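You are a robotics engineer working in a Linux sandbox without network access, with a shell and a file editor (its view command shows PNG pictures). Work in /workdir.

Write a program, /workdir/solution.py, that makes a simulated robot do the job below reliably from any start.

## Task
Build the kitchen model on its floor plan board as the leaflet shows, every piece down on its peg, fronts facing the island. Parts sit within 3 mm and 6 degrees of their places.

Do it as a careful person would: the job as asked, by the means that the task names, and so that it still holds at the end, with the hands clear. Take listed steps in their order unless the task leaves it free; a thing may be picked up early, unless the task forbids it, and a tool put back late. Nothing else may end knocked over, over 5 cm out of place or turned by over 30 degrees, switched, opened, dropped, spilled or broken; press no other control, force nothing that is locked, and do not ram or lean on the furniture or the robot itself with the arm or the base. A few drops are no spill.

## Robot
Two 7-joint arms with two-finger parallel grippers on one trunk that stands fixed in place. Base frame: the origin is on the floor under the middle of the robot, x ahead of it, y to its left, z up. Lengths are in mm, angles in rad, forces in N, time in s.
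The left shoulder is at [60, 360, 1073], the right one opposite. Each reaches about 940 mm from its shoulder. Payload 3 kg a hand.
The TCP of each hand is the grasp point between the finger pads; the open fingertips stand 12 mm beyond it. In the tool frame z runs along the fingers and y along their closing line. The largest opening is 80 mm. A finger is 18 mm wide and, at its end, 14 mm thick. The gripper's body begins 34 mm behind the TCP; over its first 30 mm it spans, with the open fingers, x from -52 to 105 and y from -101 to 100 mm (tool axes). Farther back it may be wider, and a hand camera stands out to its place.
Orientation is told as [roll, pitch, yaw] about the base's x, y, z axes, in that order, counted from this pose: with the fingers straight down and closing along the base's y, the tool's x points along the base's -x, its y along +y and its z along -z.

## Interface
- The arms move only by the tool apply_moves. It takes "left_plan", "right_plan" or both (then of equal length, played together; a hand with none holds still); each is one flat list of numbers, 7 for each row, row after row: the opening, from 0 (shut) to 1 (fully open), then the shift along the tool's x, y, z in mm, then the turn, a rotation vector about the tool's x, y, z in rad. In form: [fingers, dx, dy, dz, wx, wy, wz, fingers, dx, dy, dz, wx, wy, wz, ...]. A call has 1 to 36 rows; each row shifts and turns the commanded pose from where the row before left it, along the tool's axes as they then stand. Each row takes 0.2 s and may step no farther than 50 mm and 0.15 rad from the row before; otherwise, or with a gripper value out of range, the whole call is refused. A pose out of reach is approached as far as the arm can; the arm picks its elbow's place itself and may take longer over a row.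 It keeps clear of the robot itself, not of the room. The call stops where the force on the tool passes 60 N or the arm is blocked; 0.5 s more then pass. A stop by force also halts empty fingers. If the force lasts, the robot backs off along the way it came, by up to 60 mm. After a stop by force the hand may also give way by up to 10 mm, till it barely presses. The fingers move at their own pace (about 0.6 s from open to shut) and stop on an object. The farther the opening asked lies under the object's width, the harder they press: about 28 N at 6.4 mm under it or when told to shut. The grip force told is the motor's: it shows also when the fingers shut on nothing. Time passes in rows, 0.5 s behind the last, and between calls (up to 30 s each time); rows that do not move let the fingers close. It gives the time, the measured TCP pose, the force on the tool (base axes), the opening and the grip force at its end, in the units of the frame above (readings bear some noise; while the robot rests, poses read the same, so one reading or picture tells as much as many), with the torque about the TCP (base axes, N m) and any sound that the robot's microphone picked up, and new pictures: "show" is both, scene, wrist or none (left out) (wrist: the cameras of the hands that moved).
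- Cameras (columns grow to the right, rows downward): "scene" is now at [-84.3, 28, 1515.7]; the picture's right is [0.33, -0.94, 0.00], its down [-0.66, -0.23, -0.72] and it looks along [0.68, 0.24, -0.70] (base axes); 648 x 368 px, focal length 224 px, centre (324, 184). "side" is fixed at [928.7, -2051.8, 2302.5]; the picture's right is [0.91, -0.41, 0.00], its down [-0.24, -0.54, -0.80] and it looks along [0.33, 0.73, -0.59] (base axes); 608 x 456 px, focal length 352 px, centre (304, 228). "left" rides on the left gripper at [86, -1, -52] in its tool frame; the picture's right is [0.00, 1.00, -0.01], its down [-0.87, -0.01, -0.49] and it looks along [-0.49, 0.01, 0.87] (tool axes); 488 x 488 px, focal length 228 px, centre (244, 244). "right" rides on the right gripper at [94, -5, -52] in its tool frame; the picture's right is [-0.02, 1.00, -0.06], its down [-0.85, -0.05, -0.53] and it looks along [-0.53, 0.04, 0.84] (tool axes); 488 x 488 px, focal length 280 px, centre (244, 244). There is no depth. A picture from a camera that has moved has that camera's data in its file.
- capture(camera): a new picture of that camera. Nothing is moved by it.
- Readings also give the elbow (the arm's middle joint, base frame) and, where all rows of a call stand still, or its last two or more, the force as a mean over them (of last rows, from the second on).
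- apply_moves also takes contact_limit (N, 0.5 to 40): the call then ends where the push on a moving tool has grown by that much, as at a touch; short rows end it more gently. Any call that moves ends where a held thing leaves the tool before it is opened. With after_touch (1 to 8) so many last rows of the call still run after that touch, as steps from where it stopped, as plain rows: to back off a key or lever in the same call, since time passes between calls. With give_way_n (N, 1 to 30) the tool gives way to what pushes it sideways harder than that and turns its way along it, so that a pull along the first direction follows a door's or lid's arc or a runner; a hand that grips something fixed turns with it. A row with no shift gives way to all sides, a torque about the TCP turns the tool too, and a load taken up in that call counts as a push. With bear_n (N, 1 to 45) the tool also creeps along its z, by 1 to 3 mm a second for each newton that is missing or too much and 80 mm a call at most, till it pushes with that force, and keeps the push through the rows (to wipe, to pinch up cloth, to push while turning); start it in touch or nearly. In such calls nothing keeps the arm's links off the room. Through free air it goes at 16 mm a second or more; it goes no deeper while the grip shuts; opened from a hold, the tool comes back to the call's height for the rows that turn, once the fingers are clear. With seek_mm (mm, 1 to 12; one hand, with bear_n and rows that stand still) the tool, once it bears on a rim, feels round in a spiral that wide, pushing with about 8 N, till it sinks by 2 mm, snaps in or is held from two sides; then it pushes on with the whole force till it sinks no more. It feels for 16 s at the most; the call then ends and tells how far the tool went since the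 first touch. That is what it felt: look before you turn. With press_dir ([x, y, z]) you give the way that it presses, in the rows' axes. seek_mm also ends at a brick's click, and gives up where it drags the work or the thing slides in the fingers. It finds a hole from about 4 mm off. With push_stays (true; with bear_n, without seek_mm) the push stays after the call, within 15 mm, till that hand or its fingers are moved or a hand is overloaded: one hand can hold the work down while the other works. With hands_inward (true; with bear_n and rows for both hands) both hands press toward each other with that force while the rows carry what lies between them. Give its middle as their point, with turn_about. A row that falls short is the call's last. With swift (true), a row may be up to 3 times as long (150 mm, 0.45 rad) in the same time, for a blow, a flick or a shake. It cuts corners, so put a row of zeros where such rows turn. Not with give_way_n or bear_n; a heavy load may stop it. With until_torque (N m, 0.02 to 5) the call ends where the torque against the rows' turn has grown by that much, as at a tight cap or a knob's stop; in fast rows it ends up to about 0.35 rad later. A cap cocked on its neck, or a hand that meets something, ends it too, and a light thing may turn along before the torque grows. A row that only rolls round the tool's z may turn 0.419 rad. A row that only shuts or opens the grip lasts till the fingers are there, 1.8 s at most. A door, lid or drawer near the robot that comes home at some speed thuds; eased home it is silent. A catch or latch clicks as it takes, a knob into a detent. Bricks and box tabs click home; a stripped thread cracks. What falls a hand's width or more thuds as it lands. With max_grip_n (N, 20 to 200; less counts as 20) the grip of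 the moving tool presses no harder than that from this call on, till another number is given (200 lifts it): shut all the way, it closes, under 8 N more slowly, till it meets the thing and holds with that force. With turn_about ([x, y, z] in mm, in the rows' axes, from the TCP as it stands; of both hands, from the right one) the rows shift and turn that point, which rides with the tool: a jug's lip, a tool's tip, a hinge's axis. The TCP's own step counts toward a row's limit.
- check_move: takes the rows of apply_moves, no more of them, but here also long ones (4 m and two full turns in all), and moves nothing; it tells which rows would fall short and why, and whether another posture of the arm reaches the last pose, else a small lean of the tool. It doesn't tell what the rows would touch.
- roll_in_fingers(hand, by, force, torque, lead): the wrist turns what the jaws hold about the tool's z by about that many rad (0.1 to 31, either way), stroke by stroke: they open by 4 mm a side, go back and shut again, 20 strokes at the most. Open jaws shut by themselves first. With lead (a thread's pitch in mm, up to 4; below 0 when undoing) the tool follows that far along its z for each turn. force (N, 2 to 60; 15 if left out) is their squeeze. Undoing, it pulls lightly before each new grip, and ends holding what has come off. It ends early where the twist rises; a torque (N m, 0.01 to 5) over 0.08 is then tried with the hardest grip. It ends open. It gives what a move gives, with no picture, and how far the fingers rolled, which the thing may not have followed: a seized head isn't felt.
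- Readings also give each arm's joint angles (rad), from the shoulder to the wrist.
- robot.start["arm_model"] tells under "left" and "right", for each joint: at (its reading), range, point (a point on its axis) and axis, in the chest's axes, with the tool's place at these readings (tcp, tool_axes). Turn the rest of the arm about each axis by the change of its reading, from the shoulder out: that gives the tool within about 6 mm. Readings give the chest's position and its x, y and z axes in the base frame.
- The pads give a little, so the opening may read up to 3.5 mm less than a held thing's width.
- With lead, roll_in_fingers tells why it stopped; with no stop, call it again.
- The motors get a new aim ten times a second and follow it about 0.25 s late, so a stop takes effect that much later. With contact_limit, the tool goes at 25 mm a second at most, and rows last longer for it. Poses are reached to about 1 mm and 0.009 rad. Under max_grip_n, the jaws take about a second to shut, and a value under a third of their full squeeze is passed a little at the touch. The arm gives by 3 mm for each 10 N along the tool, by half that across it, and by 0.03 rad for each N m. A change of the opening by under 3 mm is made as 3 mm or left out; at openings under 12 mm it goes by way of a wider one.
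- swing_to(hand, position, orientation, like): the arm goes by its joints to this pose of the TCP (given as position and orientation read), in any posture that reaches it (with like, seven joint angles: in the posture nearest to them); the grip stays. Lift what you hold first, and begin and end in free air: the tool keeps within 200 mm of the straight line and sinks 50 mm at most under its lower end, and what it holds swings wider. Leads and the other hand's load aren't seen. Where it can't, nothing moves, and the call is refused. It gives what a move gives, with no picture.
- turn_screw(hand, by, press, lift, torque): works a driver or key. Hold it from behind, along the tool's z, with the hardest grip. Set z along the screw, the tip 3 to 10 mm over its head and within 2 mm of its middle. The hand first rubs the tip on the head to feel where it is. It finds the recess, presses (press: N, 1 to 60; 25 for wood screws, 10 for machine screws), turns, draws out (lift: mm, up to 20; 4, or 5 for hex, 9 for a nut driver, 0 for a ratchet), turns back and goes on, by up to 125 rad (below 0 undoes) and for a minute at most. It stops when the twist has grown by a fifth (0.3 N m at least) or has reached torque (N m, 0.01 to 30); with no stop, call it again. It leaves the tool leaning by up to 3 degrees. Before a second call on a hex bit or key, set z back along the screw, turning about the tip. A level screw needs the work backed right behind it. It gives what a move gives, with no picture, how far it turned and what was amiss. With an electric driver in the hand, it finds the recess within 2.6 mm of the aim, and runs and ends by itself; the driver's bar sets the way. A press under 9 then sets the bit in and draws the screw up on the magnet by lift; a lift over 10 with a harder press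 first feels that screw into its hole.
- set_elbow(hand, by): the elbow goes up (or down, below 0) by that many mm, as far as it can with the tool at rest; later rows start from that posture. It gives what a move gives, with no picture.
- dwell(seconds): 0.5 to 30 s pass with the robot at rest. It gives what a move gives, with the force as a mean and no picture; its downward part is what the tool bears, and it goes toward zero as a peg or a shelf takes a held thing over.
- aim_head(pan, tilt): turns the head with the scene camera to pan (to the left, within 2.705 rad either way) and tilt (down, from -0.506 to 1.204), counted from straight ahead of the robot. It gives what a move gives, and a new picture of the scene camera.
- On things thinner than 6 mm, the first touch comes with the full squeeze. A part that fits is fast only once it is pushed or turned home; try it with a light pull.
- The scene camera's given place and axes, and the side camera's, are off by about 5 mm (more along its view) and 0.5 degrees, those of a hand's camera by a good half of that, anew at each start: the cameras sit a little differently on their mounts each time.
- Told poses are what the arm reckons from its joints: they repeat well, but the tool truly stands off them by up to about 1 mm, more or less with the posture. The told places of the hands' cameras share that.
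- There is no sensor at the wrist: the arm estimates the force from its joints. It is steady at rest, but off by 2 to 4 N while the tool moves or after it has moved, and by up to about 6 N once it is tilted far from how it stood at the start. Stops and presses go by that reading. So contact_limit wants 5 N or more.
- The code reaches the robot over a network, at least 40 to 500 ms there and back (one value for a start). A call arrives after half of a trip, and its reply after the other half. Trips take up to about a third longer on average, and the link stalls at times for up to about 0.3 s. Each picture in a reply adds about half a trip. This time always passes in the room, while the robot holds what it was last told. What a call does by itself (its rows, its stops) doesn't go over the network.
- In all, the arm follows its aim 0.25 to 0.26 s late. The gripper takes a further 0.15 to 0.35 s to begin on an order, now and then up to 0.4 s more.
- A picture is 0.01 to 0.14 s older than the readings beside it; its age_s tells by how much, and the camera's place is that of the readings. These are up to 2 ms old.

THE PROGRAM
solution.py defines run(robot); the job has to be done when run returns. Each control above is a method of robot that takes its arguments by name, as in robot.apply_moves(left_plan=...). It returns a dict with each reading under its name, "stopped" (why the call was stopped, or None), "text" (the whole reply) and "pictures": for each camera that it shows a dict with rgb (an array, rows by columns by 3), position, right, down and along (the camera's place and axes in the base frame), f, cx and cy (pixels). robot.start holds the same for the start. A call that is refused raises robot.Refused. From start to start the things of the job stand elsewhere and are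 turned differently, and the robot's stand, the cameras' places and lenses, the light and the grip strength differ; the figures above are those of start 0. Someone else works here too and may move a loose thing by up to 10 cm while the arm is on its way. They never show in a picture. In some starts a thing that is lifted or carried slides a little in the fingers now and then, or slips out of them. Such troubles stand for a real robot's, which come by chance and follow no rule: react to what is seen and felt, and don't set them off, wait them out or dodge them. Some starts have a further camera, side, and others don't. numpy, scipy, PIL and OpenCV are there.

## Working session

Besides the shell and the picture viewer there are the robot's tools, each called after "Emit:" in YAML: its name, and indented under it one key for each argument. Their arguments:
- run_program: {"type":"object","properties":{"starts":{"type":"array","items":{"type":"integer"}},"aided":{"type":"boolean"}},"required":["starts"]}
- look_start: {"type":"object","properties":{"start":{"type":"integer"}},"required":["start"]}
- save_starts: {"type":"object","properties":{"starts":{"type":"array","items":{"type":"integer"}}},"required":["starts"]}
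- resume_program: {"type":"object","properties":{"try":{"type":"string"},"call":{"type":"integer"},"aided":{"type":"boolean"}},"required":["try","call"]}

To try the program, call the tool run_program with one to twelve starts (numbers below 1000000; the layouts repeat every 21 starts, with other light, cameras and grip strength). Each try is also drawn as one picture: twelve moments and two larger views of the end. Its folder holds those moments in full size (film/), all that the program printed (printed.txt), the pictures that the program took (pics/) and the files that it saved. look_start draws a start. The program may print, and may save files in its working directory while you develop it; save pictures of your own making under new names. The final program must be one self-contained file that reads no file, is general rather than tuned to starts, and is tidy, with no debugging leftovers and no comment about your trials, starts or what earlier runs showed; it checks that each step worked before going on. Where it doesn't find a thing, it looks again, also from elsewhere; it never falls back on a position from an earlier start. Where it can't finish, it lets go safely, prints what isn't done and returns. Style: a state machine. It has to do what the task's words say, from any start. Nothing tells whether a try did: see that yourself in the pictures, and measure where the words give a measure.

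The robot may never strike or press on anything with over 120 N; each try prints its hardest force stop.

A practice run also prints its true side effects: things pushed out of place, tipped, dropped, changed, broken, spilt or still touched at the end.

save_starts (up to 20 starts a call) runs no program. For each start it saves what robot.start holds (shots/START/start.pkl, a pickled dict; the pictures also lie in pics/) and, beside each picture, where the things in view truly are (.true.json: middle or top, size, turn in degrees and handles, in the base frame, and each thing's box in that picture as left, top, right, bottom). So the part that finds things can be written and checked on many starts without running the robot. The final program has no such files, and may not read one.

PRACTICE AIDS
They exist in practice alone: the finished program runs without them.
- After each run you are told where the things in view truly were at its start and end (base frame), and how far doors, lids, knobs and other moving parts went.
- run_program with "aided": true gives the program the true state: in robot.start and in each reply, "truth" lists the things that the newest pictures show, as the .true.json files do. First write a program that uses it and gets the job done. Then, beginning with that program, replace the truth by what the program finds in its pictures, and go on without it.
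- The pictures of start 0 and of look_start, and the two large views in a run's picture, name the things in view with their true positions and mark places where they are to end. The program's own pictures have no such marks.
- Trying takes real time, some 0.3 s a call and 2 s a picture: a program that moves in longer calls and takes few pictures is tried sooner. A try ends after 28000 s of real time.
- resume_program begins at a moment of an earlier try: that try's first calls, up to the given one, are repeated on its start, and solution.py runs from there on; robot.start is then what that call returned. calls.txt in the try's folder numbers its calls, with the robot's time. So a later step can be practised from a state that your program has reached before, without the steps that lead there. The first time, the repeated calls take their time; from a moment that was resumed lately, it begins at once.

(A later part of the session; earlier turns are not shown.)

```bash
cd /workdir/dev; sed -n 890,950p ../runs/038_start131/log.txt | cut -c1-200; echo ------; sed -n 853,900p ../runs/038_start135/log.txt | cut -c1-220
```

```text
released slab [-0.91 -0.55  0.   -0.   -0.   -1.36]
  ERR slab [-1.1  0.7  1.5] yaw -1.1 tilt 0.0 0
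== CHOOSE t=1257.0
route bowl 0.987 1.073
move bowl left tool [770.09   9.81 747.55] [ 0. -0. -1.] 18.754 35.754 grip [ 0.    0.   14.96] to [735.64 213.67 794.58] True 0.0
== REACH t=1257.0
  pic 668 left
sight bowl [0.05 0.48 0.   0.   0.   0.  ] tool [  -0.57   -0.89 -132.75   -0.23   -0.17   -0.05]
  ERR bowl [-1.   0.3  0.3] yaw 0.0 tilt 0.0 0
== GRASP t=1261.2
  pic 672 left
sight bowl [0.27 1.79 0.   0.   0.   0.  ] tool [-1.91 -0.93  0.55 -0.23 -0.17 -0.16]
  ERR bowl [-1.2  2.1  0.3] yaw 0.0 tilt 0.0 0
closed 17.5 18.754 [ 0.4 -1.7 -1.2]
== CARRY t=1276.2
  TRUE moved bowl [771.0, 10.0, 740.0] -> [736.0, 213.0, 830.0] 100.0 -> 159.0 tilt 1
  pic 678 left
held 0.659 [-0.09 -0.29 -0.2   0.01 -0.02 -0.  ] 0.659 [-0.09  0.   -0.2   0.   -0.02  0.  ] 0.224
base board [-0.61  0.22  0.    0.    0.    0.09] [ 0.98 60.  ]
base slab [ 1.11 -0.14  0.    0.    0.    0.84] [  0.67 108.  ]
  ERR bowl [-1.8  0.8  0. ] yaw 0.0 tilt 0.2 1
  ERR slab [-1.2 -0.3  1.5] yaw -0.2 tilt 0.0 0
  TRUE moved bowl [736.0, 213.0, 830.0] -> [736.0, 212.0, 814.0] 159.0 -> 160.0 tilt 1
  pic 681 left
held 0.616 [-0.2  -0.1  -0.19  0.   -0.01 -0.  ] 0.622 [-0.31  0.   -0.13  0.    0.    0.  ] 0.34
base board [-0.97  0.31  0.    0.    0.    0.13] [ 0.98 59.  ]
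base slab [-0.16  0.04  0.    0.    0.    0.21] [ 0.68 94.  ]
  ERR bowl [-1.7  0.4  0.1] yaw 0.0 tilt 0.2 1
  ERR slab [-1.2 -0.   1.5] yaw -0.0 tilt 0.0 0
== SEAT t=1283.8
press [-0.17 -0.16 -3.1   0.11 -0.11 -0.33] [ 1.1 -0.6 -0.5] stopped in row 7 (left hand): the force on the tool changed by as much as was asked; the commanded pose now lies on the row's line, as far 
press [-0.14 -0.06 -2.8   0.11 -0.11 -0.33] [ 0.5 -0.4 -0.4] stopped in row 6 (left hand): the force on the tool changed by as much as was asked; the commanded pose now lies on the row's line, as far 
tried bowl [ 0.15 -0.48 -0.  ] 2.804
  pic 686 left
held 0.632 [-0.24 -0.18 -0.19  0.   -0.01 -0.  ] 0.651 [-0.49  0.   -0.05  0.    0.    0.  ] 0.492
base board [-0.75  0.05  0.    0.    0.    0.26] [ 0.97 65.  ]
base slab [ 1.4  -0.21  0.    0.    0.    0.14] [ 0.66 95.  ]
  ERR bowl [-1.7  0.5 -0.1] yaw 0.0 tilt 0.2 1
  ERR slab [-1.3 -0.6  1.5] yaw 0.4 tilt 0.0 0
press [-1.9   0.52 -4.2   0.11 -0.11  0.07] [-0.2 -1.8  1.1] stopped in row 6 (left hand): the force on the tool changed by as much as was asked; the commanded pose now lies on the row's line, as far 
press [-2.16  0.28 -4.2   0.11 -0.11  0.07] [-0.1 -2.1  1. ] stopped in row 7 (left hand): the force on the tool changed by as much as was asked; the commanded pose now lies on the row's line, as far 
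tried bowl [-1.4   0.44  0.  ] 4.204
  pic 694 left
held 0.63 [-0.2  -0.06 -0.1   0.   -0.   -0.  ] 0.63 [-0.2  0.  -0.1  0.  -0.   0. ] 0.225
base board [-0.18  0.25  0.   -0.   -0.   -0.13] [ 1. 52.]
base slab [-0.28 -0.08  0.    0.    0.    0.15] [ 0.64 96.  ]
  ERR bowl [-2.2  1.1  0.4] yaw 0.0 tilt 0.2 1
  ERR slab [-1.4 -0.3  1.5] yaw 0.5 tilt 0.0 0
press [ 0.43  1.53  0.59  0.11 -0.17 -0.24] [ 0.1 -0.6  0.9] stopped in row 8 (left hand): the force on the tool changed by as much as was asked; the commanded pose now lies on the row's line, as far 
tried bowl [ 0.96  1.36 -0.  ] -0.596
== RELEASE t=1311.0
  TRUE moved bowl [739.0, 211.0, 812.0] -> [735.0, 205.0, 834.0] 161.0 -> 162.0 tilt 1
  pic 702 left
  presence bowl 0.125 44 1.0
doubt bowl 0.125
released bowl [1.63 0.61 0.   0.   0.   0.  ]
  ERR bowl [  0.1   9.1 -31.7] yaw 0.0 tilt 0.0 1
== CHOOSE t=1316.5
== SEARCH t=1316.5
true up 2.905 0.007
  TRUE moved bowl [735.0, 205.0, 834.0] -> [673.0, 277.0, 927.0] 162.0 -> 149.0 tilt 1
------
found ['bowl'] unsure [] missing []
  ERR bowl [ 0.7 -0.3 -0. ] yaw -0.0 tilt 0.0 0
== CHOOSE t=1060.4
swing left [ 1.53 -0.   -0.62  2.33 -0.41  0.52  1.82] [ 1.88 -0.   -0.98  2.33 -0.41  0.52  1.82] [0.44 0.  ] t: 1072.4
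swing left [ 1.17 -0.   -0.27  2.33 -0.41  0.52  1.82] [ 1.88 -0.   -0.98  2.33 -0.41  0.52  1.82] [0.44 0.  ] t: 1074.4
swing left [ 0.82 -0.    0.08  2.33 -0.41  0.52  1.82] [ 1.88 -0.   -0.97  2.33 -0.41  0.52  1.82] [0.24 0.  ] t: 1076.9
swing left [ 0.47 -0.    0.44  2.33 -0.41  0.52  1.82] [ 1.88 -0.   -0.97  2.33 -0.41  0.52  1.82] [0.14 0.  ] t: 1079.9
swing left [ 0.11 -0.    0.79  2.33 -0.41  0.52  1.82] [ 1.88 -0.   -0.97  2.33 -0.41  0.52  1.82] [0.14 0.  ] t: 1083.5
swing left [ 1.53 -0.   -0.62  2.33 -0.41  0.52  1.82] [ 1.88 -0.   -0.97  2.33 -0.41  0.52  1.82] [0.14 0.  ] t: 1085.0
swing left [ 1.17 -0.   -0.27  2.33 -0.41  0.52  1.82] [ 1.88 -0.   -0.97  2.33 -0.41  0.52  1.82] [0.14 0.  ] t: 1087.0
swing left [ 0.82 -0.    0.09  2.33 -0.41  0.52  1.82] [ 1.88 -0.   -0.97  2.33 -0.41  0.52  1.82] [0.14 0.  ] t: 1089.5
swing left [ 0.47 -0.    0.44  2.33 -0.41  0.52  1.82] [ 1.88 -0.   -0.97  2.33 -0.41  0.52  1.82] [0.14 0.  ] t: 1092.5
swing left [ 0.11 -0.    0.79  2.33 -0.41  0.52  1.82] [ 1.88 -0.   -0.97  2.33 -0.41  0.52  1.82] [0.14 0.  ] t: 1096.1
swing left [ 1.53 -0.   -0.62  2.33 -0.41  0.52  1.82] [ 1.88 -0.   -0.97  2.33 -0.41  0.52  1.82] [0.14 0.  ] t: 1097.6
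swing left [ 1.17 -0.   -0.27  2.33 -0.41  0.52  1.82] [ 1.88 -0.   -0.97  2.33 -0.41  0.52  1.82] [0.14 0.  ] t: 1099.6
swing left [ 0.82 -0.    0.09  2.33 -0.41  0.52  1.82] [ 1.88 -0.   -0.97  2.33 -0.41  0.52  1.82] [0.14 0.  ] t: 1102.1
swing left [ 0.47 -0.    0.44  2.33 -0.41  0.52  1.82] [ 1.88 -0.   -0.97  2.33 -0.41  0.52  1.82] [0.14 0.  ] t: 1105.1
swing left [ 0.11 -0.    0.79  2.33 -0.41  0.52  1.82] [ 1.88 -0.   -0.97  2.33 -0.41  0.52  1.82] [0.14 0.  ] t: 1108.8
swing left [ 1.53 -0.   -0.62  2.33 -0.41  0.52  1.82] [ 1.88 -0.   -0.97  2.33 -0.41  0.52  1.82] [0.14 0.  ] t: 1110.3
swing left [ 1.17 -0.   -0.27  2.33 -0.41  0.52  1.82] [ 1.88 -0.   -0.97  2.33 -0.41  0.52  1.82] [0.14 0.  ] t: 1112.2
swing left [ 0.82 -0.    0.09  2.33 -0.41  0.52  1.82] [ 1.88 -0.   -0.97  2.33 -0.41  0.52  1.82] [0.14 0.  ] t: 1114.7
swing left [ 0.47 -0.    0.44  2.33 -0.41  0.52  1.82] [ 1.88 -0.   -0.97  2.33 -0.41  0.52  1.82] [0.14 0.  ] t: 1117.8
swing left [ 0.11 -0.    0.79  2.33 -0.41  0.52  1.82] [ 1.88 -0.   -0.97  2.33 -0.41  0.52  1.82] [0.14 0.  ] t: 1121.4
swing left [ 1.53 -0.   -0.62  2.33 -0.41  0.52  1.82] [ 1.88 -0.   -0.97  2.33 -0.41  0.52  1.82] [0.14 0.  ] t: 1123.0
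swing left [ 1.17 -0.   -0.27  2.33 -0.41  0.52  1.82] [ 1.88 -0.   -0.97  2.33 -0.41  0.52  1.82] [0.14 0.  ] t: 1124.9
swing left [ 0.82 -0.    0.09  2.33 -0.41  0.52  1.82] [ 1.88 -0.   -0.97  2.33 -0.41  0.52  1.82] [0.14 0.  ] t: 1127.4
swing left [ 0.47 -0.    0.44  2.33 -0.41  0.52  1.82] [ 1.88 -0.   -0.97  2.33 -0.41  0.52  1.82] [0.14 0.  ] t: 1130.5
swing left [ 0.11 -0.    0.79  2.33 -0.41  0.52  1.82] [ 1.88 -0.   -0.97  2.33 -0.41  0.52  1.82] [0.14 0.  ] t: 1134.2
swing left [ 1.53 -0.   -0.62  2.33 -0.41  0.52  1.82] [ 1.88 -0.   -0.97  2.33 -0.41  0.52  1.82] [0.14 0.  ] t: 1135.7
swing left [ 1.17 -0.   -0.27  2.33 -0.41  0.52  1.82] [ 1.88 -0.   -0.97  2.33 -0.41  0.52  1.82] [0.14 0.  ] t: 1137.6
swing left [ 0.82 -0.    0.09  2.33 -0.41  0.52  1.82] [ 1.88 -0.   -0.97  2.33 -0.41  0.52  1.82] [0.14 0.  ] t: 1140.1
swing left [ 0.47 -0.    0.44  2.33 -0.41  0.52  1.82] [ 1.88 -0.   -0.97  2.33 -0.41  0.52  1.82] [0.14 0.  ] t: 1143.2
swing left [ 0.11 -0.    0.79  2.33 -0.41  0.52  1.82] [ 1.88 -0.   -0.97  2.33 -0.41  0.52  1.82] [0.14 0.  ] t: 1146.8
swing left [ 1.53 -0.   -0.62  2.33 -0.41  0.52  1.82] [ 1.88 -0.   -0.97  2.33 -0.41  0.52  1.82] [0.14 0.  ] t: 1148.3
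swing left [ 1.17 -0.   -0.27  2.33 -0.41  0.52  1.82] [ 1.88 -0.   -0.97  2.33 -0.41  0.52  1.82] [0.14 0.  ] t: 1150.2
swing left [ 0.82 -0.    0.09  2.33 -0.41  0.52  1.82] [ 1.88 -0.   -0.97  2.33 -0.41  0.52  1.82] [0.14 0.  ] t: 1152.8
swing left [ 0.47 -0.    0.44  2.33 -0.41  0.52  1.82] [ 1.88 -0.   -0.97  2.33 -0.41  0.52  1.82] [0.14 0.  ] t: 1155.8
swing left [ 0.11 -0.    0.79  2.33 -0.41  0.52  1.82] [ 1.88 -0.   -0.97  2.33 -0.41  0.52  1.82] [0.14 0.  ] t: 1159.4
swing left [ 1.53 -0.   -0.62  2.33 -0.41  0.52  1.82] [ 1.88 -0.   -0.97  2.33 -0.41  0.52  1.82] [0.14 0.  ] t: 1161.1
swing left [ 1.17 -0.   -0.27  2.33 -0.41  0.52  1.82] [ 1.88 -0.   -0.97  2.33 -0.41  0.52  1.82] [0.14 0.  ] t: 1163.0
swing left [ 0.82 -0.    0.09  2.33 -0.41  0.52  1.82] [ 1.88 -0.   -0.97  2.33 -0.41  0.52  1.82] [0.14 0.  ] t: 1165.5
swing left [ 0.47 -0.    0.44  2.33 -0.41  0.52  1.82] [ 1.88 -0.   -0.97  2.33 -0.41  0.52  1.82] [0.14 0.  ] t: 1168.6
swing left [ 0.11 -0.    0.79  2.33 -0.41  0.52  1.82] [ 1.88 -0.   -0.97  2.33 -0.41  0.52  1.82] [0.14 0.  ] t: 1172.2
swing left [ 1.53 -0.   -0.62  2.33 -0.41  0.52  1.82] [ 1.88 -0.   -0.97  2.33 -0.41  0.52  1.82] [0.14 0.  ] t: 1173.7
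swing left [ 1.17 -0.   -0.27  2.33 -0.41  0.52  1.82] [ 1.88 -0.   -0.97  2.33 -0.41  0.52  1.82] [0.14 0.  ] t: 1175.7
swing left [ 0.82 -0.    0.09  2.33 -0.41  0.52  1.82] [ 1.88 -0.   -0.97  2.33 -0.41  0.52  1.82] [0.14 0.  ] t: 1178.2
swing left [ 0.47 -0.    0.44  2.33 -0.41  0.52  1.82] [ 1.88 -0.   -0.97  2.33 -0.41  0.52  1.82] [0.14 0.  ] t: 1181.2
swing left [ 0.11 -0.    0.79  2.33 -0.41  0.52  1.82] [ 1.88 -0.   -0.97  2.33 -0.41  0.52  1.82] [0.14 0.  ] t: 1184.9
```

```bash
cd /workdir/dev; cat src/50_grips.py src/60_scene.py
```

```text
# ---------------------------------------------------------------- grips

PAD = np.array([[x, z] for x in np.linspace(-8.5, 8.5, 18) for z in np.linspace(-5.5, 11.5, 18)])
FLIP = pose(R=rot_z(np.pi))
FINGER_PLAY = 7.0       # how much wider than a piece the fingers open at least


def grip_zones(name):
    """Pairs of opposite faces to hold a piece by: closing axis, span of the part between them, and a cost."""
    if name in CABINETS:
        half, height = CABINETS[name][0] / 2, CABINETS[name][1]
        return [(axis, (-half, half, -DEPTH / 2, DEPTH / 2, 0, height), 0) for axis in range(3)]
    if name in STOOLS:
        return [(0, (-10, 10, -12, 12, 24, 44), 0), (0, (-9.5, 9.5, -9.5, 9.5, -9, 11), 2)]
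    return {"wall": [(1, (-49, 49, -22, 8, 68, TALL), 0), (1, (-49, 49, -8, 8, 0, 64), 0.3),
                     (2, (-49, 49, -22, -8, 68, TALL), 1)],
            "island": [(1, (-38, 38, -22, 22, 0, 43), 0), (0, (27.5, 38, -11, 11, 36.5, 43), 1),
                       (2, (-38, 38, -22, 22, 0, 43), 1)],
            "slab": [(0, (-17.5, 17.5, 8.5, 20.5, 10.5, 15), 0.5), (1, (-9, 9, 8.5, 20.5, 10.5, 15), 1),
                     (1, (-9, 9, -28.5, 28.5, 1, 12), 0), (2, (-26, 26, -9, 6, 0, 10.5), 1)],
            "rest": [(1, (-52, 52, -26, 26, 0, 12), 0)],
            "hob": [(axis, (-25, 25, -12, 12, 0, 9), 0) for axis in range(3)],
            "bowl": [(0, (-9, 9, -11, 11, 1, 21), 0), (0, (-9, 9, -11, 11, -6, 14), 1)]}[name]


def turned_zones(name):
    """Each grip zone with its turn about the upright. At a pinch, a cabinet can be held across its corners."""
    zones = [(zone, np.eye(4)) for zone in grip_zones(name)]
    if name in CABINETS:
        width, height = CABINETS[name][:2]
        half = np.hypot(width, DEPTH) / 2
        zones += [((0, (-half, half, -9, 9, height - 24, height), 5), pose(R=rot_z(np.arctan2(side * DEPTH, width))))
                  for side in (-1, 1)]
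    return zones


def zone_grips(axis, span):
    """Tool poses in the piece's frame that put the pads on a zone, and the share of the pad that bears."""
    plane = [i for i in range(3) if i != axis]
    low, high = span[plane].T
    spots = [[(a + b) / 2] + [end + way * inset for inset in (8, 20) if b - a > 2 * inset + 9
                              for end, way in ((a, 1), (b, -1))] for a, b in zip(low, high)]
    for angle, spot in itertools.product(np.radians(np.arange(0, 360, 15)), itertools.product(*spots)):
        along = np.zeros(3)
        along[plane] = np.cos(angle), np.sin(angle)
        R = np.array([np.cross(np.eye(3)[axis], along), np.eye(3)[axis], along]).T
        sideways, ahead = R[plane, 0], R[plane, 2]
        beyond = 8.5 * np.abs(ahead) + 9 * np.abs(sideways) + 1 - np.where(ahead > 0, high - spot, spot - low)
        tcp = span.mean(1)
        tcp[plane] = spot - 3.5 * ahead - np.sign(ahead) * np.maximum(beyond, 0) * (
            np.abs(ahead) > np.where(high - low > (high - low).min(), 0.75, 0.45))
        pad = tcp[plane] + PAD @ [sideways, ahead]
        yield pose(tcp, R), np.all((pad > low) & (pad < high), 1).mean()


def hand_costs(arm, tools, gap, obstacles, floor):
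    """How awkward each tool pose is for the arm; infinite where the hand has no room."""
    body, obstacles = arm.body(gap), obstacles + arm.other_arm.grown(10)
    hands = body.at_each(tools)
    gaps = hands.gaps(obstacles, 14.0).min(1, initial=14.0).reshape(-1, len(body))
    heights = (hands.centres[:, 2] - hands.extents()[:, 2] - floor).reshape(-1, len(body))
    fingers, rest = gaps[:, :4].min(1), np.minimum(gaps, heights)[:, 4:].min(1)
    rest = np.minimum(rest, arm.wrist_boxes(tools).gaps(obstacles, 14.0).min(1, initial=14.0))
    span = arm.span(tools)
    costs = (2.0 * np.arccos(np.clip(-tools[:, 2, 2], -1, 1)) + np.interp(fingers, (1, 2.5, 8), (3, 1.1, 0))
             + (14 - rest) / 8 + 0.12 * arm.twist(tools) ** 2 + ramp(np.minimum(span - SPAN[0], SPAN[1] - span), 20, 0))
    clear = (fingers > 0.8) & (rest > 3.5) & (heights.min(1) > 0.5)
    return np.where(clear & (tools[:, 2, 2] < -0.25) & arm.reaches(tools), costs, np.inf)


class Grips:
    """The ways to hold one piece."""

    def __init__(self, name, shape, scale):
        self.shape, self.in_row = shape, name in CABINETS
        turns, scale = (turns_alike(name), scale) if name in ORDER else (1, 1)
        self.alike = np.array([pose(R=rot_z(2 * np.pi * i / turns)) for i in range(turns)])
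        rows = []
        for (axis, span, cost), turn in turned_zones(name):
            span = np.reshape(span, (3, 2)) * scale
            width = np.ptp(span[axis])
            if width < FULL_GAP - 12:
                poses, bearing = map(np.array, zip(*zone_grips(axis, span)))
                rows += [(turn @ T @ flip, width, cost + 1.5 * (1 - share / bearing.max())) for flip in (np.eye(4), FLIP)
                         for T, share in zip(poses, bearing) if share > 0.25 * bearing.max()]
        self.poses, self.widths, self.costs = map(np.array, zip(*rows))
        self.by_corners = np.abs(self.poses[:, :3, 1]).max(1) < 0.99
        self.fitting = {}

    def fit(self, arm, down):
        """Which grips leave the hand clear of the piece itself, also as it leaves it against the way down."""
        key = arm.hand, *np.round(down * 2)
        if key not in self.fitting:
            boxes = Boxes.union(self.shape.boxes.at(pose(depth * unit(key[1:]))) for depth in (0, 20, 45))
            fits = np.zeros(len(self.poses), bool)
            for width in set(self.widths):
                pick, body = self.widths == width, arm.body(width + 6)
                gaps = body.at_each(self.poses[pick]).gaps(boxes, 4.0).min(1).reshape(-1, len(body))
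                fits[pick] = (gaps[:, :4].min(1) > 0.3) & (gaps[:, 4:].min(1) > 3)
            self.fitting[key] = fits
        return self.fitting[key]

    def pad_room(self, tools, width, obstacles):
        """How far the shut pads stay from pinching the neighbours in a row of cabinets too."""
        gaps = hand_boxes(width - 4)[:2].at_each(tools).gaps(obstacles if self.in_row else Boxes(), 4.0)
        return gaps.min(1, initial=4.0).reshape(-1, 2).min(1)

    def rate(self, arm, places, obstacles, floor, among=True):
        """The cost of each grip (infinite where the arm can't) and its tool pose, for the piece at each place.

        The places differ only by a turn about the upright.
        """
        tools = np.asarray(places)[:, None, None] @ (self.alike[:, None] @ self.poses)
        fits = np.array([self.fit(arm, -T[2, :3]) for T in places[0] @ self.alike])
        usable = fits & among & (tools[..., 2, 2] < -0.45) & (np.abs(tools[..., 2, 1]) < 0.72)
        usable[usable] = arm.reaches(tools[usable]) & arm.reaches(shifted(tools[usable], 50 * UP))
        costs = np.full(usable.shape, np.inf)
        middle = apply(places[0], self.shape.middle)
        for width in set(self.widths[usable.any((0, 1))]):
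            pick = usable & (self.widths == width)
            chosen = tools[pick]
            lever = np.sum(np.cross(middle - chosen[:, :3, 3], UP) * chosen[:, :3, 1], 1)
            blind = obstacles.hide(middle + 5 * UP, (chosen @ arm.lens)[:, :3, 3])
            costs[pick] = (hand_costs(arm, chosen, width + FINGER_PLAY, obstacles, floor) + np.abs(lever) / 15 + 1.5 * blind
                           + np.interp(self.pad_room(chosen, width, obstacles), (0.2, 3), (3, 0), np.inf))
        best = np.arange(len(places))[:, None], costs.argmin(1), np.arange(len(self.poses))
        return costs[best] + self.costs, tools[best]

    def rate_tilted(self, arm, T, tilt, obstacles, floor):
        """The same for a hand that leans sideways and tips the piece towards itself.

        It also gives the share of the tilt that the closing fingers bring about before the hand moves.
        """
        tools = T @ self.poses
        costs, shares = np.full(len(tools), np.inf), np.zeros(len(tools))
        for i in np.flatnonzero(self.fit(arm, -T[2, :3]) & (tools[:, 2, 2] < -0.6) & (np.abs(tools[:, 2, 1]) < 0.1)):
            tools[i] = self.tipped(T, tilt * np.cross(tools[i, :3, 1], UP)) @ self.poses[i]
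            last = hand_costs(arm, tools[i:i + 1], self.widths[i] + FINGER_PLAY, obstacles, floor)[0]
            for share in (0, 0.14 / abs(tilt)) if np.isfinite(last) else ():
                entry, gap = self.tilting(T, self.poses[i], tools[i], self.widths[i], share)[0]
                cost = max(last, hand_costs(arm, entry[None], gap, obstacles, floor)[0]) + share
                if (cost < costs[i] and self.far_edge(T, entry)[2] < 6
                        and arm.body(gap).at(entry).gap(self.shape.boxes.at(T), 5) > 2.5):
                    costs[i], shares[i] = cost, share
        return costs + self.costs + 1 + 5 * abs(tilt), tools, shares

    def tilting(self, T, grip, tool, width, first):
        """The tool poses and openings that tip a piece into a grip. They leave it no room to fall."""
        turn = rotvec((tool @ inv(T @ grip))[:3, :3])
        edge, stroke = self.far_edge(T, tool), []
        for share in np.linspace(first, 1, 4):
            skew = (1 - share) * np.linalg.norm(turn)
            now, last = (apply(inv(tool) @ self.tipped(T, part * turn) @ inv(T) @ tool, edge) for part in (share, 1))
            gap = width / np.cos(skew) + (12 - last[2]) * np.tan(skew) + 4
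            stroke.append((tool @ pose(now - (last[0], np.sign(edge[1]) * gap / 2, last[2])), gap))
        entry = stroke[0][0]
        return [(entry, min(2 * abs(self.far_edge(T, entry)[1]) + 8, FULL_GAP))] + stroke

    def tipped(self, T, turn):
        turned = nudged(T, np.concatenate([np.zeros(3), turn]))
        return shifted(turned, (self.lowest(T) - self.lowest(turned)) * UP)

    def far_edge(self, T, tool):
        """The point of the piece that lies farthest towards the upper finger, in the tool frame."""
        return max(apply(inv(tool) @ T, self.shape.hull), key=lambda point: point[1] * tool[2, 1])

    def lowest(self, T):
        return apply(T, self.shape.hull)[:, 2].min()


# ---------------------------------------------------------------- a wall on its face
# It is wider than the hand opens. Two fingertips on its back slide it round until one side faces the room's wall.
# Then the hand leans over, pushes it against that backstop, and wedges its lower finger under the other side,
# where the cupboards hold the plate off the table. That side rises until it stands between the fingers.

SCOOP = (   # the wall's rise and the hand's lean (degrees), how far the finger reaches under it, and the opening
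    (0, 41.5, -9, FULL_GAP), (0, 41.5, 5, FULL_GAP), (4, 44, 8, FULL_GAP), (10, 46, 11, FULL_GAP),
    (17, 48, 14, FULL_GAP), (24, 48, 17, FULL_GAP), (42, 48, 19, 16))
SHOVE_HEIGHT = 10.0     # of the finger above the table, to push the wall by its side
SLIDE_GAP = 62.0
SLOPE = 0.2             # of a wall that lies on its foot and its cupboards


def face_down(T):
    return T[2, 1] > 0.85


def lying(ahead, slope=0.0):
    """The orientation of a wall on its face whose head points that way."""
    along = np.cos(slope) * unit(ahead * [1, 1, 0]) + np.sin(slope) * UP
    across = unit(np.cross(UP, along))
    return np.column_stack([across, np.cross(along, across), along])


def sliding_holds(scale):
    """Tool poses, in the wall's frame, that have both fingertips on its back and one of them over the cupboards."""
    for heading, lean in itertools.product(np.radians(np.arange(0, 360, 30)), (0, -0.33, 0.33, -0.65, 0.65)):
        R = rot([0, heading, 0]) @ rot([np.pi / 2, 0, 0]) @ rot([0, lean, 0])
        across, along = (SLIDE_GAP / 2 + 7) * np.abs(R[[0, 2], 1])
        for x in (0, -26, 26) if across < 1 else (0,):
            spot = (x * scale, 8 * scale, min(TALL * scale - 9 - along, 92 * scale))
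            yield pose(spot, R) @ pose((9 * np.sign(lean), 0, -12))


def scooping(T, scale, floor, inward, finger):
    """The tool poses and openings that raise a side of the wall with one finger, and the wall's poses on the way."""
    edge = scale * np.array([-49.0 * np.sign(T[:3, 0] @ inward), -8, 64])
    hinge = apply(T, edge) * [1, 1, 0] + 98 * scale * inward + floor * UP
    stroke, poses = [], []
    for rise, lean, bite, gap in SCOOP:
        rise, lean = np.radians([rise, lean])
        back = 30 * scale * np.sin(rise)
        dip = (WALL_GAP - back) * np.tan(rise)
        wall = pose(hinge - back * inward - dip * UP, rot(rise * np.cross(UP, inward))) @ shifted(T, -hinge)
        normal = np.cos(lean) * inward + np.sin(lean) * UP
        normal = unit(normal - (normal @ wall[:3, 2] + 0.08 * (rise < 0.2)) * wall[:3, 2])
        across = unit(np.cross(UP, normal))
        R = np.column_stack([finger * across, finger * normal, np.cross(across, normal)])
        tool = pose(apply(wall, edge), R) @ pose((-8.5 * np.sign(R[:, 0] @ wall[:3, 2]), finger * gap / 2, bite - 12))
        lack = floor - hand_boxes(gap)[:2].at(tool).bottom()
        stroke.append((shifted(tool, (max(lack, 0) if rise else lack) * UP), gap))
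        poses.append(wall)
    return stroke, np.array(poses)


# ---------------------------------------------------------------- what is where

class Scene:
    """The table, the board and the pieces, as last seen."""

    def __init__(self, table, board, scale):
        self.table, self.poses, self.seated = table, {}, []
        self.unproven = set()       # pieces whose fronts haven't been seen
        self.rest_place = None      # where the wall's rest stood before the wall was drawn off it
        self.measure(board, scale)

    def measure(self, board, scale):
        """Takes the table's height and the kit's size from the board."""
        self.poses["board"], self.scale, self.kit, self.floor = board, scale, kit_at(scale), board[2, 3]
        self.table = shifted(self.table, (self.floor - self.table[2, 3]) * UP)
        self.leaflet = self.table @ shifted(LEAFLET_PLACE, (-20, 55, 0))

    @property
    def board(self):
        return self.poses["board"]

    def loose(self):
        return [name for name in ORDER if name in self.poses and name not in self.seated]

    def next_piece(self):
        return next((name for name in ORDER if name not in self.seated), None)

    def unseat(self, name):
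        """Takes a piece, and what it carries, off the list of the seated ones."""
        self.seated = [other for other in self.seated if other != name]
        for other in self.riders(name):
            self.unseat(other)

    def forget(self, name):
        self.unseat(name)
        self.poses.pop(name, None)

    def riders(self, name):
        return [other for other in self.seated if CARRIERS.get(other, "board") == name]

    def update(self, name, T):
        """Gives a thing a new pose; what is seated on it goes along."""
        for other in self.riders(name):
            self.update(other, T @ inv(self.poses[name]) @ self.poses[other])
        self.poses[name] = T

    def sits(self, name, T, play):
        """Whether a piece at that pose, give or take that level play, is down on its peg."""
        offset, turns = inv(self.seat(name)) @ T, turns_alike(name)
        return (np.hypot(*offset[:2, 3]) < play and abs(offset[2, 3]) < 3 and offset[2, 2] > np.cos(0.1)
                and (turns > 2 or abs(wrap(yaw_of(offset) * turns)) < play / 28 * turns))

    def seat(self, name):
        """Where a piece belongs, going by the thing that carries it."""
        if name == "rest":
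            return self.rest_place
        base = CARRIERS[name] if CARRIERS.get(name) in self.seated else "board"
        own = inv(SEATS.get(base, np.eye(4))) @ SEATS[name]
        return self.poses[base] @ pose(own[:3, 3] * self.scale, own[:3, :3])

    def boxes(self, name, T=None):
        return self.kit[name].boxes.at(self.poses[name] if T is None else T)

    def middle(self, name):
        return apply(self.poses[name], self.kit[name].middle)

    def pieces(self, *without):
        return Boxes.union(self.boxes(name) for name in self.poses if name not in ("board", *without))

    def screens(self, *without):
        """What can hide a piece from a camera."""
        return self.pieces(*without) + LEAFLET.at(self.leaflet)

    def things(self, *without):
        """All that stands on or around the table."""
        return ROOM.at(self.table) + LEAFLET.grown(6).at(self.leaflet) + self.boxes("board") + self.pieces(*without)

    def to_backstop(self, boxes):
        """How far the boxes are from the room's wall."""
        return BACKSTOP - boxes.at(inv(self.table)).corners()[..., 1].max()

    def berth(self, point, ahead, slope=SLOPE):
        """The pose of the wall on its face at that point, with its sides along the room's wall."""
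        along = self.table[:3, 0] * np.sign(self.table[:3, 0] @ ahead)
        return self.kit["wall"].resting(lying(along, slope), point * [1, 1, 0] + self.floor * UP)

    def top(self, height=0.0):
        """The table top, with a layer of that height on it."""
        x, y = np.array(TABLE_SIZE) / 2
        return Boxes.spanning((-x, x, -y, y, -40, height)).at(self.table)

    def headroom(self):
        """What an empty hand keeps clear of until it has looked: all that a piece could fill."""
        return self.top((TALL + 8) * self.scale)

    def rise_to_clear(self, boxes):
        """How far the boxes have to rise to be well above all pieces."""
        return self.headroom().top() + 15 - boxes.bottom()

    def floor_at(self, points, margin=0.0):
        """The height of the table or the board, taken wider by a margin, under the points."""
        inside = np.abs(apply(inv(self.board), points)[..., :2]) < self.kit["board"].size[:2] / 2 + margin
        return self.floor + inside.all(-1) * BOARD_TOP * self.scale
```

```bash
cd /workdir/dev; cat src/62_lookout.py src/15_model.py
```

```text
# ---------------------------------------------------------------- looking

class Lookout:
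    """Takes pictures with the hands' cameras and keeps the scene up to date by them."""

    def __init__(self, scene, arms):
        self.scene, self.arms = scene, arms
        self.chance = np.random.default_rng(0)
        self.doubts = set()     # things that a picture didn't show where they should be
        self.confirmed = {}     # how often each thing was doubted and then found unmoved

    def park(self, arm):
        if apart(arm.aim, arm.home)[0] > 5:
            arm.travel(Journey(arm.home, arm.body(arm.opening), self.scene.things() + self.scene.top()))

    def make_way_for(self, arm):
        self.park(self.arms[arm is self.arms[0]])

    def shoot(self, arm):
        shot = arm.shoot().balance(self.scene.table, self.scene.screens() + self.scene.boxes("board")[:1])
        record(self.scene, shot)  #DEV
        return shot

    def check(self, shot, *without):
        """What the shot should show, and doesn't, falls under doubt."""
        scene = self.scene
        for name in set(scene.poses) - set(without):
            shape, T, screens = scene.kit[name], scene.poses[name], scene.screens(name)
            if np.linalg.norm(shot.eye - T[:3, 3]) < 350 and share_in_view(shot, shape, T, screens) > 0.45:
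                share, due = agreement([shot], shape, T, screens, slack_of(shot, scene.middle(name)), True)
                tones = ramp(skin_likeness([shot], shape, T, screens), 0.1, 0.5)
                weight = 0.85 if shape.key[1] in ("blue", "red") else 0.45
                presence = (share * due + 3) / (due + 4) * (1 - weight + weight * tones)
                if presence < 0.6: log("  presence", name, presence, due, share_in_view(shot, shape, T, screens))  #DEV
                if presence < (0.17 if name in scene.seated else 0.36) - 0.1 * self.confirmed.get(name, 0):
                    log("doubt", name, presence)  #DEV
                    self.doubts.add(name)

    def fit_base(self, name, shot):
        """Fits the board and the thing that has the piece's peg anew, by a shot from above that peg."""
        scene = self.scene
        for base in filter(None, ("board", CARRIERS.get(name))):
            T = fit_pose([shot], scene.kit[base], scene.poses[base], scene.screens(base), [1, 1, 0, 0, 0, 0.01],
                         (6, 4, 2.5, 1.5), pose(scene.seat(name)[:3, 3]))
            log("base", base, six(inv(scene.seat(name)) @ T @ inv(scene.poses[base]) @ scene.seat(name)), agreement([shot], scene.kit[base], T, scene.screens(base)))  #DEV
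            share, due = agreement([shot], scene.kit[base], T, scene.screens(base), 1.5)
            if share > 0.4 and due > (60 if base == "board" else 15):
                scene.update(base, T)

    def look(self, points, ways, count, near, arms=None):
        """Takes up to that many shots that show the points, each from about its way and that near."""
        room, screens, shots = self.scene.things() + self.scene.headroom(), self.scene.screens(), []
        views = [(arm, tool) for arm in arms or self.arms for tool in arm.viewpoints(self.chance, points, ways, near, room)]
        worth = np.zeros((len(views) + 1, len(points)))
        for row, (arm, tool) in zip(worth, views):
            shot = arm.preview(tool)
            rays = shot.eye - points
            row[:] = (np.minimum(1, near / np.linalg.norm(rays, axis=1)) ** 3 * ramp(np.sum(unit(rays) * ways, 1), 0.6, 0.9)
                      * (1 - apart(arm.aim, tool)[0] / 5000 - apart(arm.aim, tool)[1] / 40))
            row[row > 0.05] *= shot.sees(points[row > 0.05], screens, 25)
        seen = np.full(len(points), 0.05)
        for _ in range(3):
            chosen = best_cover(worth, seen, count - len(shots))
            for arm in sorted(self.arms, key=lambda arm: arm.aim[2, 3]):
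                todo = [i for i in chosen if views[i][0] is arm]
                while todo:
                    i = min(todo, key=lambda i: len(arm.sweep(arm.aim, views[i][1])))
                    todo.remove(i)
                    if self.visit(*views[i]):
                        shots.append(self.shoot(arm))
                        seen = np.maximum(seen, worth[i])
                    worth[i] = 0
        log("look", len(views), len(shots), seen.mean())  #DEV
        return shots

    def visit(self, arm, tool):
        try:
            self.make_way_for(arm)
            arm.opening = FULL_GAP
            arm.go(Journey(tool, arm.body(FULL_GAP), self.scene.things() + self.scene.headroom()))
        except NoWay as trouble:
            log("visit", trouble, six(tool))  #DEV
            return False
        return True

    def look_at_board(self, arm):
        """Shots of the board from all round, to calibrate that hand's camera by."""
        corners = apply(self.scene.board, lifted(rectangle(170, 130), BOARD_TOP + 8))
        ways = unit(lifted(circle(0.9, sides=6), 1))
        return self.look(np.repeat(corners, len(ways), 0), np.tile(ways, (4, 1)), 6, 280, [arm])

    def look_over(self, places=None, radius=140.0):
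        """Shots of the table, or only of its parts round some places, from all sides."""
        scene, half = self.scene, np.array(TABLE_SIZE) / 2
        cells = apply(scene.table, level_grid(15 - half, half, 57, 0)).reshape(-1, 3)
        cells = cells[np.any(apply(inv(scene.leaflet), cells)[:, :2] * [-1, 1] > -50, 1)]
        if places is not None:
            distances = np.linalg.norm(cells[:, None, :2] - np.array(places)[:, :2], axis=2).min(1)
            cells = cells[distances < radius + distances.min()]
        points = np.repeat(np.concatenate([cells + 25 * UP, cells + 95 * UP]), 4, 0)
        ways = np.tile(unit(QUARTERS @ rot_z(np.pi / 4) + 1.2 * UP), (2 * len(cells), 1))
        return self.look(points, ways, 4 + len(cells) // 8, 300)

    def look_around(self, names, count):
        """Close shots of the pieces' sides."""
        scene, points, ways = self.scene, [], []
        for name in names:
            R, size = scene.poses[name][:3, :3], scene.kit[name].size
            for axis, side in itertools.product(np.argsort(np.abs(R[2]))[:2], (-1, 1)):
                points.append(scene.middle(name) + side * R[:, axis] * (size[axis] / 2 + 3))
                ways.append(unit(side * R[:, axis] + UP))
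        return self.look(np.array(points), np.array(ways), count, 210)

    def certain(self, name, shots):
        """Whether the shots show a piece well enough to tell which one it is and where its front is."""
        scene = self.scene
        shape, T, screens = scene.kit[name], scene.poses[name], scene.screens(name)
        best = best_shots(shots, shape, T, screens)
        merit, views = merit_of(best, shape, T, screens), sum(share_in_view(shot, shape, T, screens) for shot in best)
        likeness, in_view = front_likeness(shots, shape, T, screens)
        log("  certain?", name, six(T), merit, likeness, in_view)  #DEV
        if merit < (0.55 if name == "wall" else 0.35) or views < 1.5:
            return False
        if shape.marks is None or likeness * np.sqrt(in_view) > 0.38:
            return True
        others = [fit for _, fit in settle(shots, name, shape, T, screens) if apart(fit, T)[1] > 0.5]
        return in_view < 0.3 and shape.size[2] > 2 * shape.size[1] and all(
            front_missing(shots, shape, fit, screens) for fit in others)

    def review_board(self, shots):
        """Fits the board, with all that is seated, anew; looks for it afresh if the shots don't show it there."""
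        scene, screens = self.scene, self.scene.screens(*self.scene.seated)
        model = scene.kit["board"].bearing((scene.kit[name], inv(scene.board) @ scene.poses[name]) for name in scene.seated)

        def fitted(guess):
            T = fit_pose(shots, model, guess, screens, [10, 10, 0, 0, 0, 0.05], (8, 6, 4, 2.5, 1.5))
            return *agreement(shots, model, T, screens, 2.0, True), T

        share, expected, T = fitted(scene.board)
        if expected > 200 and share < 0.55:
            share, expected, T = max((fitted(guess_board(shot, scene.floor)[1]) for shot in shots), key=lambda fit: fit[0])
        log("  review board", share, expected, six(inv(scene.board) @ T))  #DEV
        self.confirm("board", apart(scene.board, T)[0] < 2)
        if expected > 200 and share >= 0.55:
            scene.update("board", T)

    def confirm(self, name, unmoved):
        self.confirmed[name] = unmoved * (self.confirmed.get(name, 0) + (name in self.doubts))

    def review(self, places, shots):
        """Fits the things near the places anew; pieces that the shots don't show there are forgotten."""
        scene = self.scene
        self.review_board(shots)
        near = [name for name in PIECES if name in scene.poses
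                and any(np.linalg.norm((scene.middle(name) - place)[:2]) < 130 for place in places)]
        for name in near:
            shape, before, screens = scene.kit[name], scene.poses[name], scene.screens(name)
            merit, T = refit(best_shots(shots, shape, before, screens), name, shape, before, screens)
            log("  review", name, merit, six(inv(before) @ T), name in scene.seated and six(inv(scene.seat(name)) @ T))  #DEV
            seated = name in scene.seated
            if (name in scene.unproven or not seated) and merit > 0.3 and front_missing(shots, shape, T, screens):
                log("front missing", name, front_likeness(shots, shape, T, screens))  #DEV
                scene.forget(name)
            elif merit > (0.3 if name in ("wall", "rest") else 0.4):
                if not (seated and scene.sits(name, T, 4.5)):
                    scene.unseat(name)
                    scene.poses[name] = T
            elif not seated or agreement(shots, shape, before, screens, lenient=True)[1] > 50:
                scene.forget(name)
            self.confirm(name, name in scene.poses and apart(before, T)[0] < 2)

    def find(self, shots, fallen):
        """Looks in the shots for the pieces that the scene lacks; gives the names of those that are found."""
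        scene, found = self.scene, []
        search = Search(shots, scene, fallen)
        for family in FAMILIES:
            names = [name for name in family if name not in scene.poses]
            for name, (_, T) in search.find(names).items():
                scene.poses[name] = T
                found.append(name)
        for name in found:
            shape, screens = scene.kit[name], scene.screens(name)
            T = settle(shots, name, shape, scene.poses[name], screens)[0][1]
            scene.poses[name] = refit(best_shots(shots, shape, T, screens), name, shape, T, screens)[1]
        return found


def best_cover(worth, seen, count):
    """Picks up to that many rows of worth, each time the one that adds most to what is seen."""
    chosen = []
    for _ in range(count):
        gains = np.maximum(worth - seen, 0).sum(1)
        if gains.max() > 0.1:
            chosen.append(gains.argmax())
            seen = np.maximum(seen, worth[chosen[-1]])
    return chosen


# ---------------------------------------------------------------- the kit, at its nominal size
# A piece's frame stands on its underside: x along its width, its front towards -y.
# The board's frame has x along the back row and y towards that row.

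BOARD_SIZE, BOARD_TOP = (270, 210), 12.0
PEG_INSET, PEG_HEIGHT, PIN_RADIUS = 11.2, 6.5, 2.7
DEPTH, LOW, TALL = 30.0, 46.0, 108.0
TABLE_SIZE, USUAL_HEIGHT = (606, 958), 740.0

CABINETS = {    # width, height, then x, y and turn on the board
    "corner": (32, LOW, -106, 68.5, 0), "narrow cabinet": (38, LOW, -70, 68.5, 0),
    "drawers": (26, LOW, -37, 68.5, 0), "dishwasher": (29, LOW, -107, 38, np.pi / 2),
    "sink": (44, LOW, -107, 0.5, np.pi / 2), "wide cabinet": (54, LOW, -107, -49.5, np.pi / 2),
    "microwave": (30, TALL, -8, 68.5, 0), "fridge": (52, TALL, 34, 68.5, 0),
    "oven": (35, TALL, 78.5, 68.5, 0), "pantry": (25, TALL, 109.5, 68.5, 0)}
SEATS = {name: pose((x, y, BOARD_TOP), rot_z(turn)) for name, (_, _, x, y, turn) in CABINETS.items()}
SEATS.update({"wall": pose((-73, 92.5, BOARD_TOP)), "island": pose((12, -15.5, BOARD_TOP)),
              "slab": pose((12, -19, BOARD_TOP + 37)), "hob": pose((12, -4.5, BOARD_TOP + 47.5)),
              "bowl": pose((12, -31.7, BOARD_TOP + 47.5)),
              "left stool": pose((-9, -71.5, BOARD_TOP)), "right stool": pose((33, -71.5, BOARD_TOP))})
FOOTPRINTS = {name: (sizes[0], DEPTH) for name, sizes in CABINETS.items()}
FOOTPRINTS.update({"wall": (98, 16), "island": (76, 44)})
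STOOLS = ("left stool", "right stool")
ORDER = ("corner", "narrow cabinet", "drawers", "dishwasher", "sink", "wide cabinet", "wall", "microwave", "fridge",
         "oven", "pantry", "island", "slab", "bowl", "hob", *STOOLS)
PIECES = (*ORDER, "rest")
CARRIERS = {"slab": "island", "bowl": "slab", "hob": "slab"}
FAMILIES = (ORDER[7:11], ("wall",), ("island",), ORDER[:6], ("slab",), ("hob",), ("bowl",), STOOLS, ("rest",))
FRONTS = {      # handles and panels: x, width, lower and upper end
    "narrow cabinet": [(-3.5, 2, 25, 38), (3.5, 2, 25, 38)], "sink": [(-3.5, 2, 25, 38), (3.5, 2, 25, 38)],
    "drawers": [(0, 13, 35, 37), (0, 13, 22, 24), (0, 13, 10, 12)], "dishwasher": [(0, 27, 4.5, 36)],
    "wide cabinet": [(-13, 2, 25, 38), (5, 2, 25, 38), (23, 2, 25, 38)], "pantry": [(8, 2, 42, 64)],
    "microwave": [(0, 27, 55, 79), (-2.8, 16, 60.5, 74), (9, 4, 60.5, 74)],
    "oven": [(0, 32, 16.5, 81), (0, 22, 51, 66), (0, 22, 23, 37.5)],
    "fridge": [(0, 48, 91, 104), (0, 2, 5, 90.5), (-3.5, 2, 43, 64), (3.5, 2, 43, 64)]}


def peg_outline(name, inset):
    width, depth = FOOTPRINTS[name]
    return apply(SEATS[name], lifted(rectangle(width - inset, depth - inset), 0))[:, :2]


def socket_outline(name):
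    return rectangle(*np.subtract(FOOTPRINTS[name], PEG_INSET - 1))


def board_shape():
    shape = Shape(4.0).prism(rectangle(*BOARD_SIZE), 0, BOARD_TOP)
    for name in FOOTPRINTS:
        shape.printed(peg_outline(name, 0.5), BOARD_TOP)
        shape.prism(peg_outline(name, PEG_INSET), BOARD_TOP, BOARD_TOP + (15 if name == "wall" else 5.4), "wood")
    for name in STOOLS:
        shape.printed(circle(9.7, *SEATS[name][:2, 3]), BOARD_TOP)
        shape.prism(circle(PIN_RADIUS, *SEATS[name][:2, 3], sides=8), BOARD_TOP, BOARD_TOP + 5, "wood")
    return shape


def cabinet_shape(name):
    width, height = CABINETS[name][:2]
    outline = rectangle(width, DEPTH)
    if height == TALL:
        shape, top = Shape().prism(outline, 0, TALL, "dark"), TALL
    else:
        top = LOW - 3.5
        shape = Shape().prism(outline, 0, top, "dark", UP).prism(outline, top, LOW, "stone", -UP)
    shape.hollowed(socket_outline(name), 0, -UP)
    if name == "sink":
        shape.uncover(shape.skin[:, 1, 2] > 0.9)
    return shape.fronted(FRONTS[name], top) if name in FRONTS else shape


def island_shape():
    shape = Shape().prism(rectangle(76, 44), 0, 43, "dark")
    shape.hollowed(socket_outline("island"), 0, -UP).hollowed(rectangle(55, 27.6), 43, UP)
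    rims = [span for side in (-1, 1) for span in ((27.5 * side, 38 * side, -22, 22, 36, 43),
                                                  (-38, 38, 13.8 * side, 22 * side, 36, 43))]
    shape.boxes = Boxes.spanning((-38, 38, -22, 22, 0, 36.5), *rims)
    return shape


def slab_shape():
    x = np.linspace(-41, 41, 7)
    plate = np.concatenate([np.column_stack([x, -28.5 + 7 * (x / 41) ** 2]),
                            [[41.1, 3], [41, 28.5], [14, 28.6], [-14, 28.6], [-41, 28.5], [-41.1, 3]]])
    return (Shape(2.0).prism(rectangle(54, 26, 0, 3.5), 0, 6).prism(plate, 6, 10.5, "stone")
            .prism(rectangle(35, 12, 0, 14.5), 10.5, 15, "wood").prism(circle(2.5, 0, -12.7, 8), 10.5, 15, "wood"))


def hob_shape():
    shape = Shape(2.5).prism(rectangle(49.4, 23.5), 0, 9, "steel").printed(rectangle(11.6, 18.3), 9, "dark")
    for x, y in itertools.product((-15, 15), (-5, 5)):
        shape.printed(circle(4.7, x, y, 8), 9, "dark")
    shape.key = shape.boxes, "stone"
    return shape


def rest_shape():
    shape = Shape(4.0).prism(rectangle(104, 52), 0, 8.5, "wood").prism(rectangle(90, 6), 8.5, 27)
    shape.skin_tones = np.full(len(shape.skin), "shaded wood")
    return shape


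SHAPES = {name: cabinet_shape(name) for name in CABINETS}
SHAPES.update({
    "wall": Shape(4.0).prism(rectangle(98, 16), 0, TALL, "plain").prism(rectangle(98, 14, 0, -15), 68, TALL, "dark",
                                                                        (0, 1, 0)),
    "island": island_shape(), "slab": slab_shape(), "hob": hob_shape(),
    "bowl": Shape(2.0).prism(circle(7, sides=28), 0, 14.9, "blue", upper=circle(8.8, sides=28))
                      .hollowed(circle(7.2, sides=8), 14.9, UP, 1.0),
    "rest": rest_shape()})
SHAPES.update(dict.fromkeys(STOOLS, Shape().prism(circle(10), 0, 1.6, "steel", UP)
                            .prism(circle(10), 1.6, 8, "steel", -UP, circle(5)).prism(circle(2.4, sides=8), 8, 29, "steel")
                            .prism(circle(9.9), 29.2, 37.4, "red")))
BOARD, PADS = board_shape(), pads_shape()
TABLE = Shape(12.0).prism(rectangle(*TABLE_SIZE), -1, 0, "plain")
LEAFLET_PLACE = pose((70, -35, 0))
LEAFLET = Boxes.spanning((0, 160, -440, 0, 0, 325)).at(pose(R=rot([0, 0.52, 0])))
WALL_GAP = 29.0             # between the table's left edge and the room's wall
BACKSTOP = TABLE_SIZE[1] / 2 + WALL_GAP
ROOM = Boxes.spanning(      # round the table: the room's wall, and the things on the other tables
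    (-1500, 1500, 478, 700, -700, 1500), (-200, 900, -900, -560, -40, 320), (303, 900, -900, 480, -40, 320))


def kit_at(scale):
    """The shapes of a kit of that size; the wall's wooden rest isn't part of the model."""
    return {name: shape if name == "rest" else shape.scaled(scale) for name, shape in {**SHAPES, "board": BOARD}.items()}


def earlier(name):
    return PIECES[:PIECES.index(name)]


def peg_height(name):
    return 16.0 if name == "wall" else PEG_HEIGHT


def turns_alike(name):
    """In how many turns about its upright axis a piece looks and fits the same."""
    return 24 if name in ("bowl", *STOOLS) else 2 if name in ("corner", "island", "hob", "rest") else 1


def standing_turns(name):
    """The ways a piece can be set down and picked up again, upright first."""
    rolls = {"wall": (0, 180, -90), "slab": (0, 180), "bowl": (0, 80, 180), "rest": (0,)}.get(
        name, (0, 90, 180) if turns_alike(name) > 1 else (0, 90, -90, 180))
    sideways = () if turns_alike(name) > 2 or name in ("slab", "rest", "hob") else (90, -90)[:3 - turns_alike(name)]
    return [rot([np.radians(a), 0, 0]) for a in rolls] + [rot([0, np.radians(a), 0]) for a in sideways]
```

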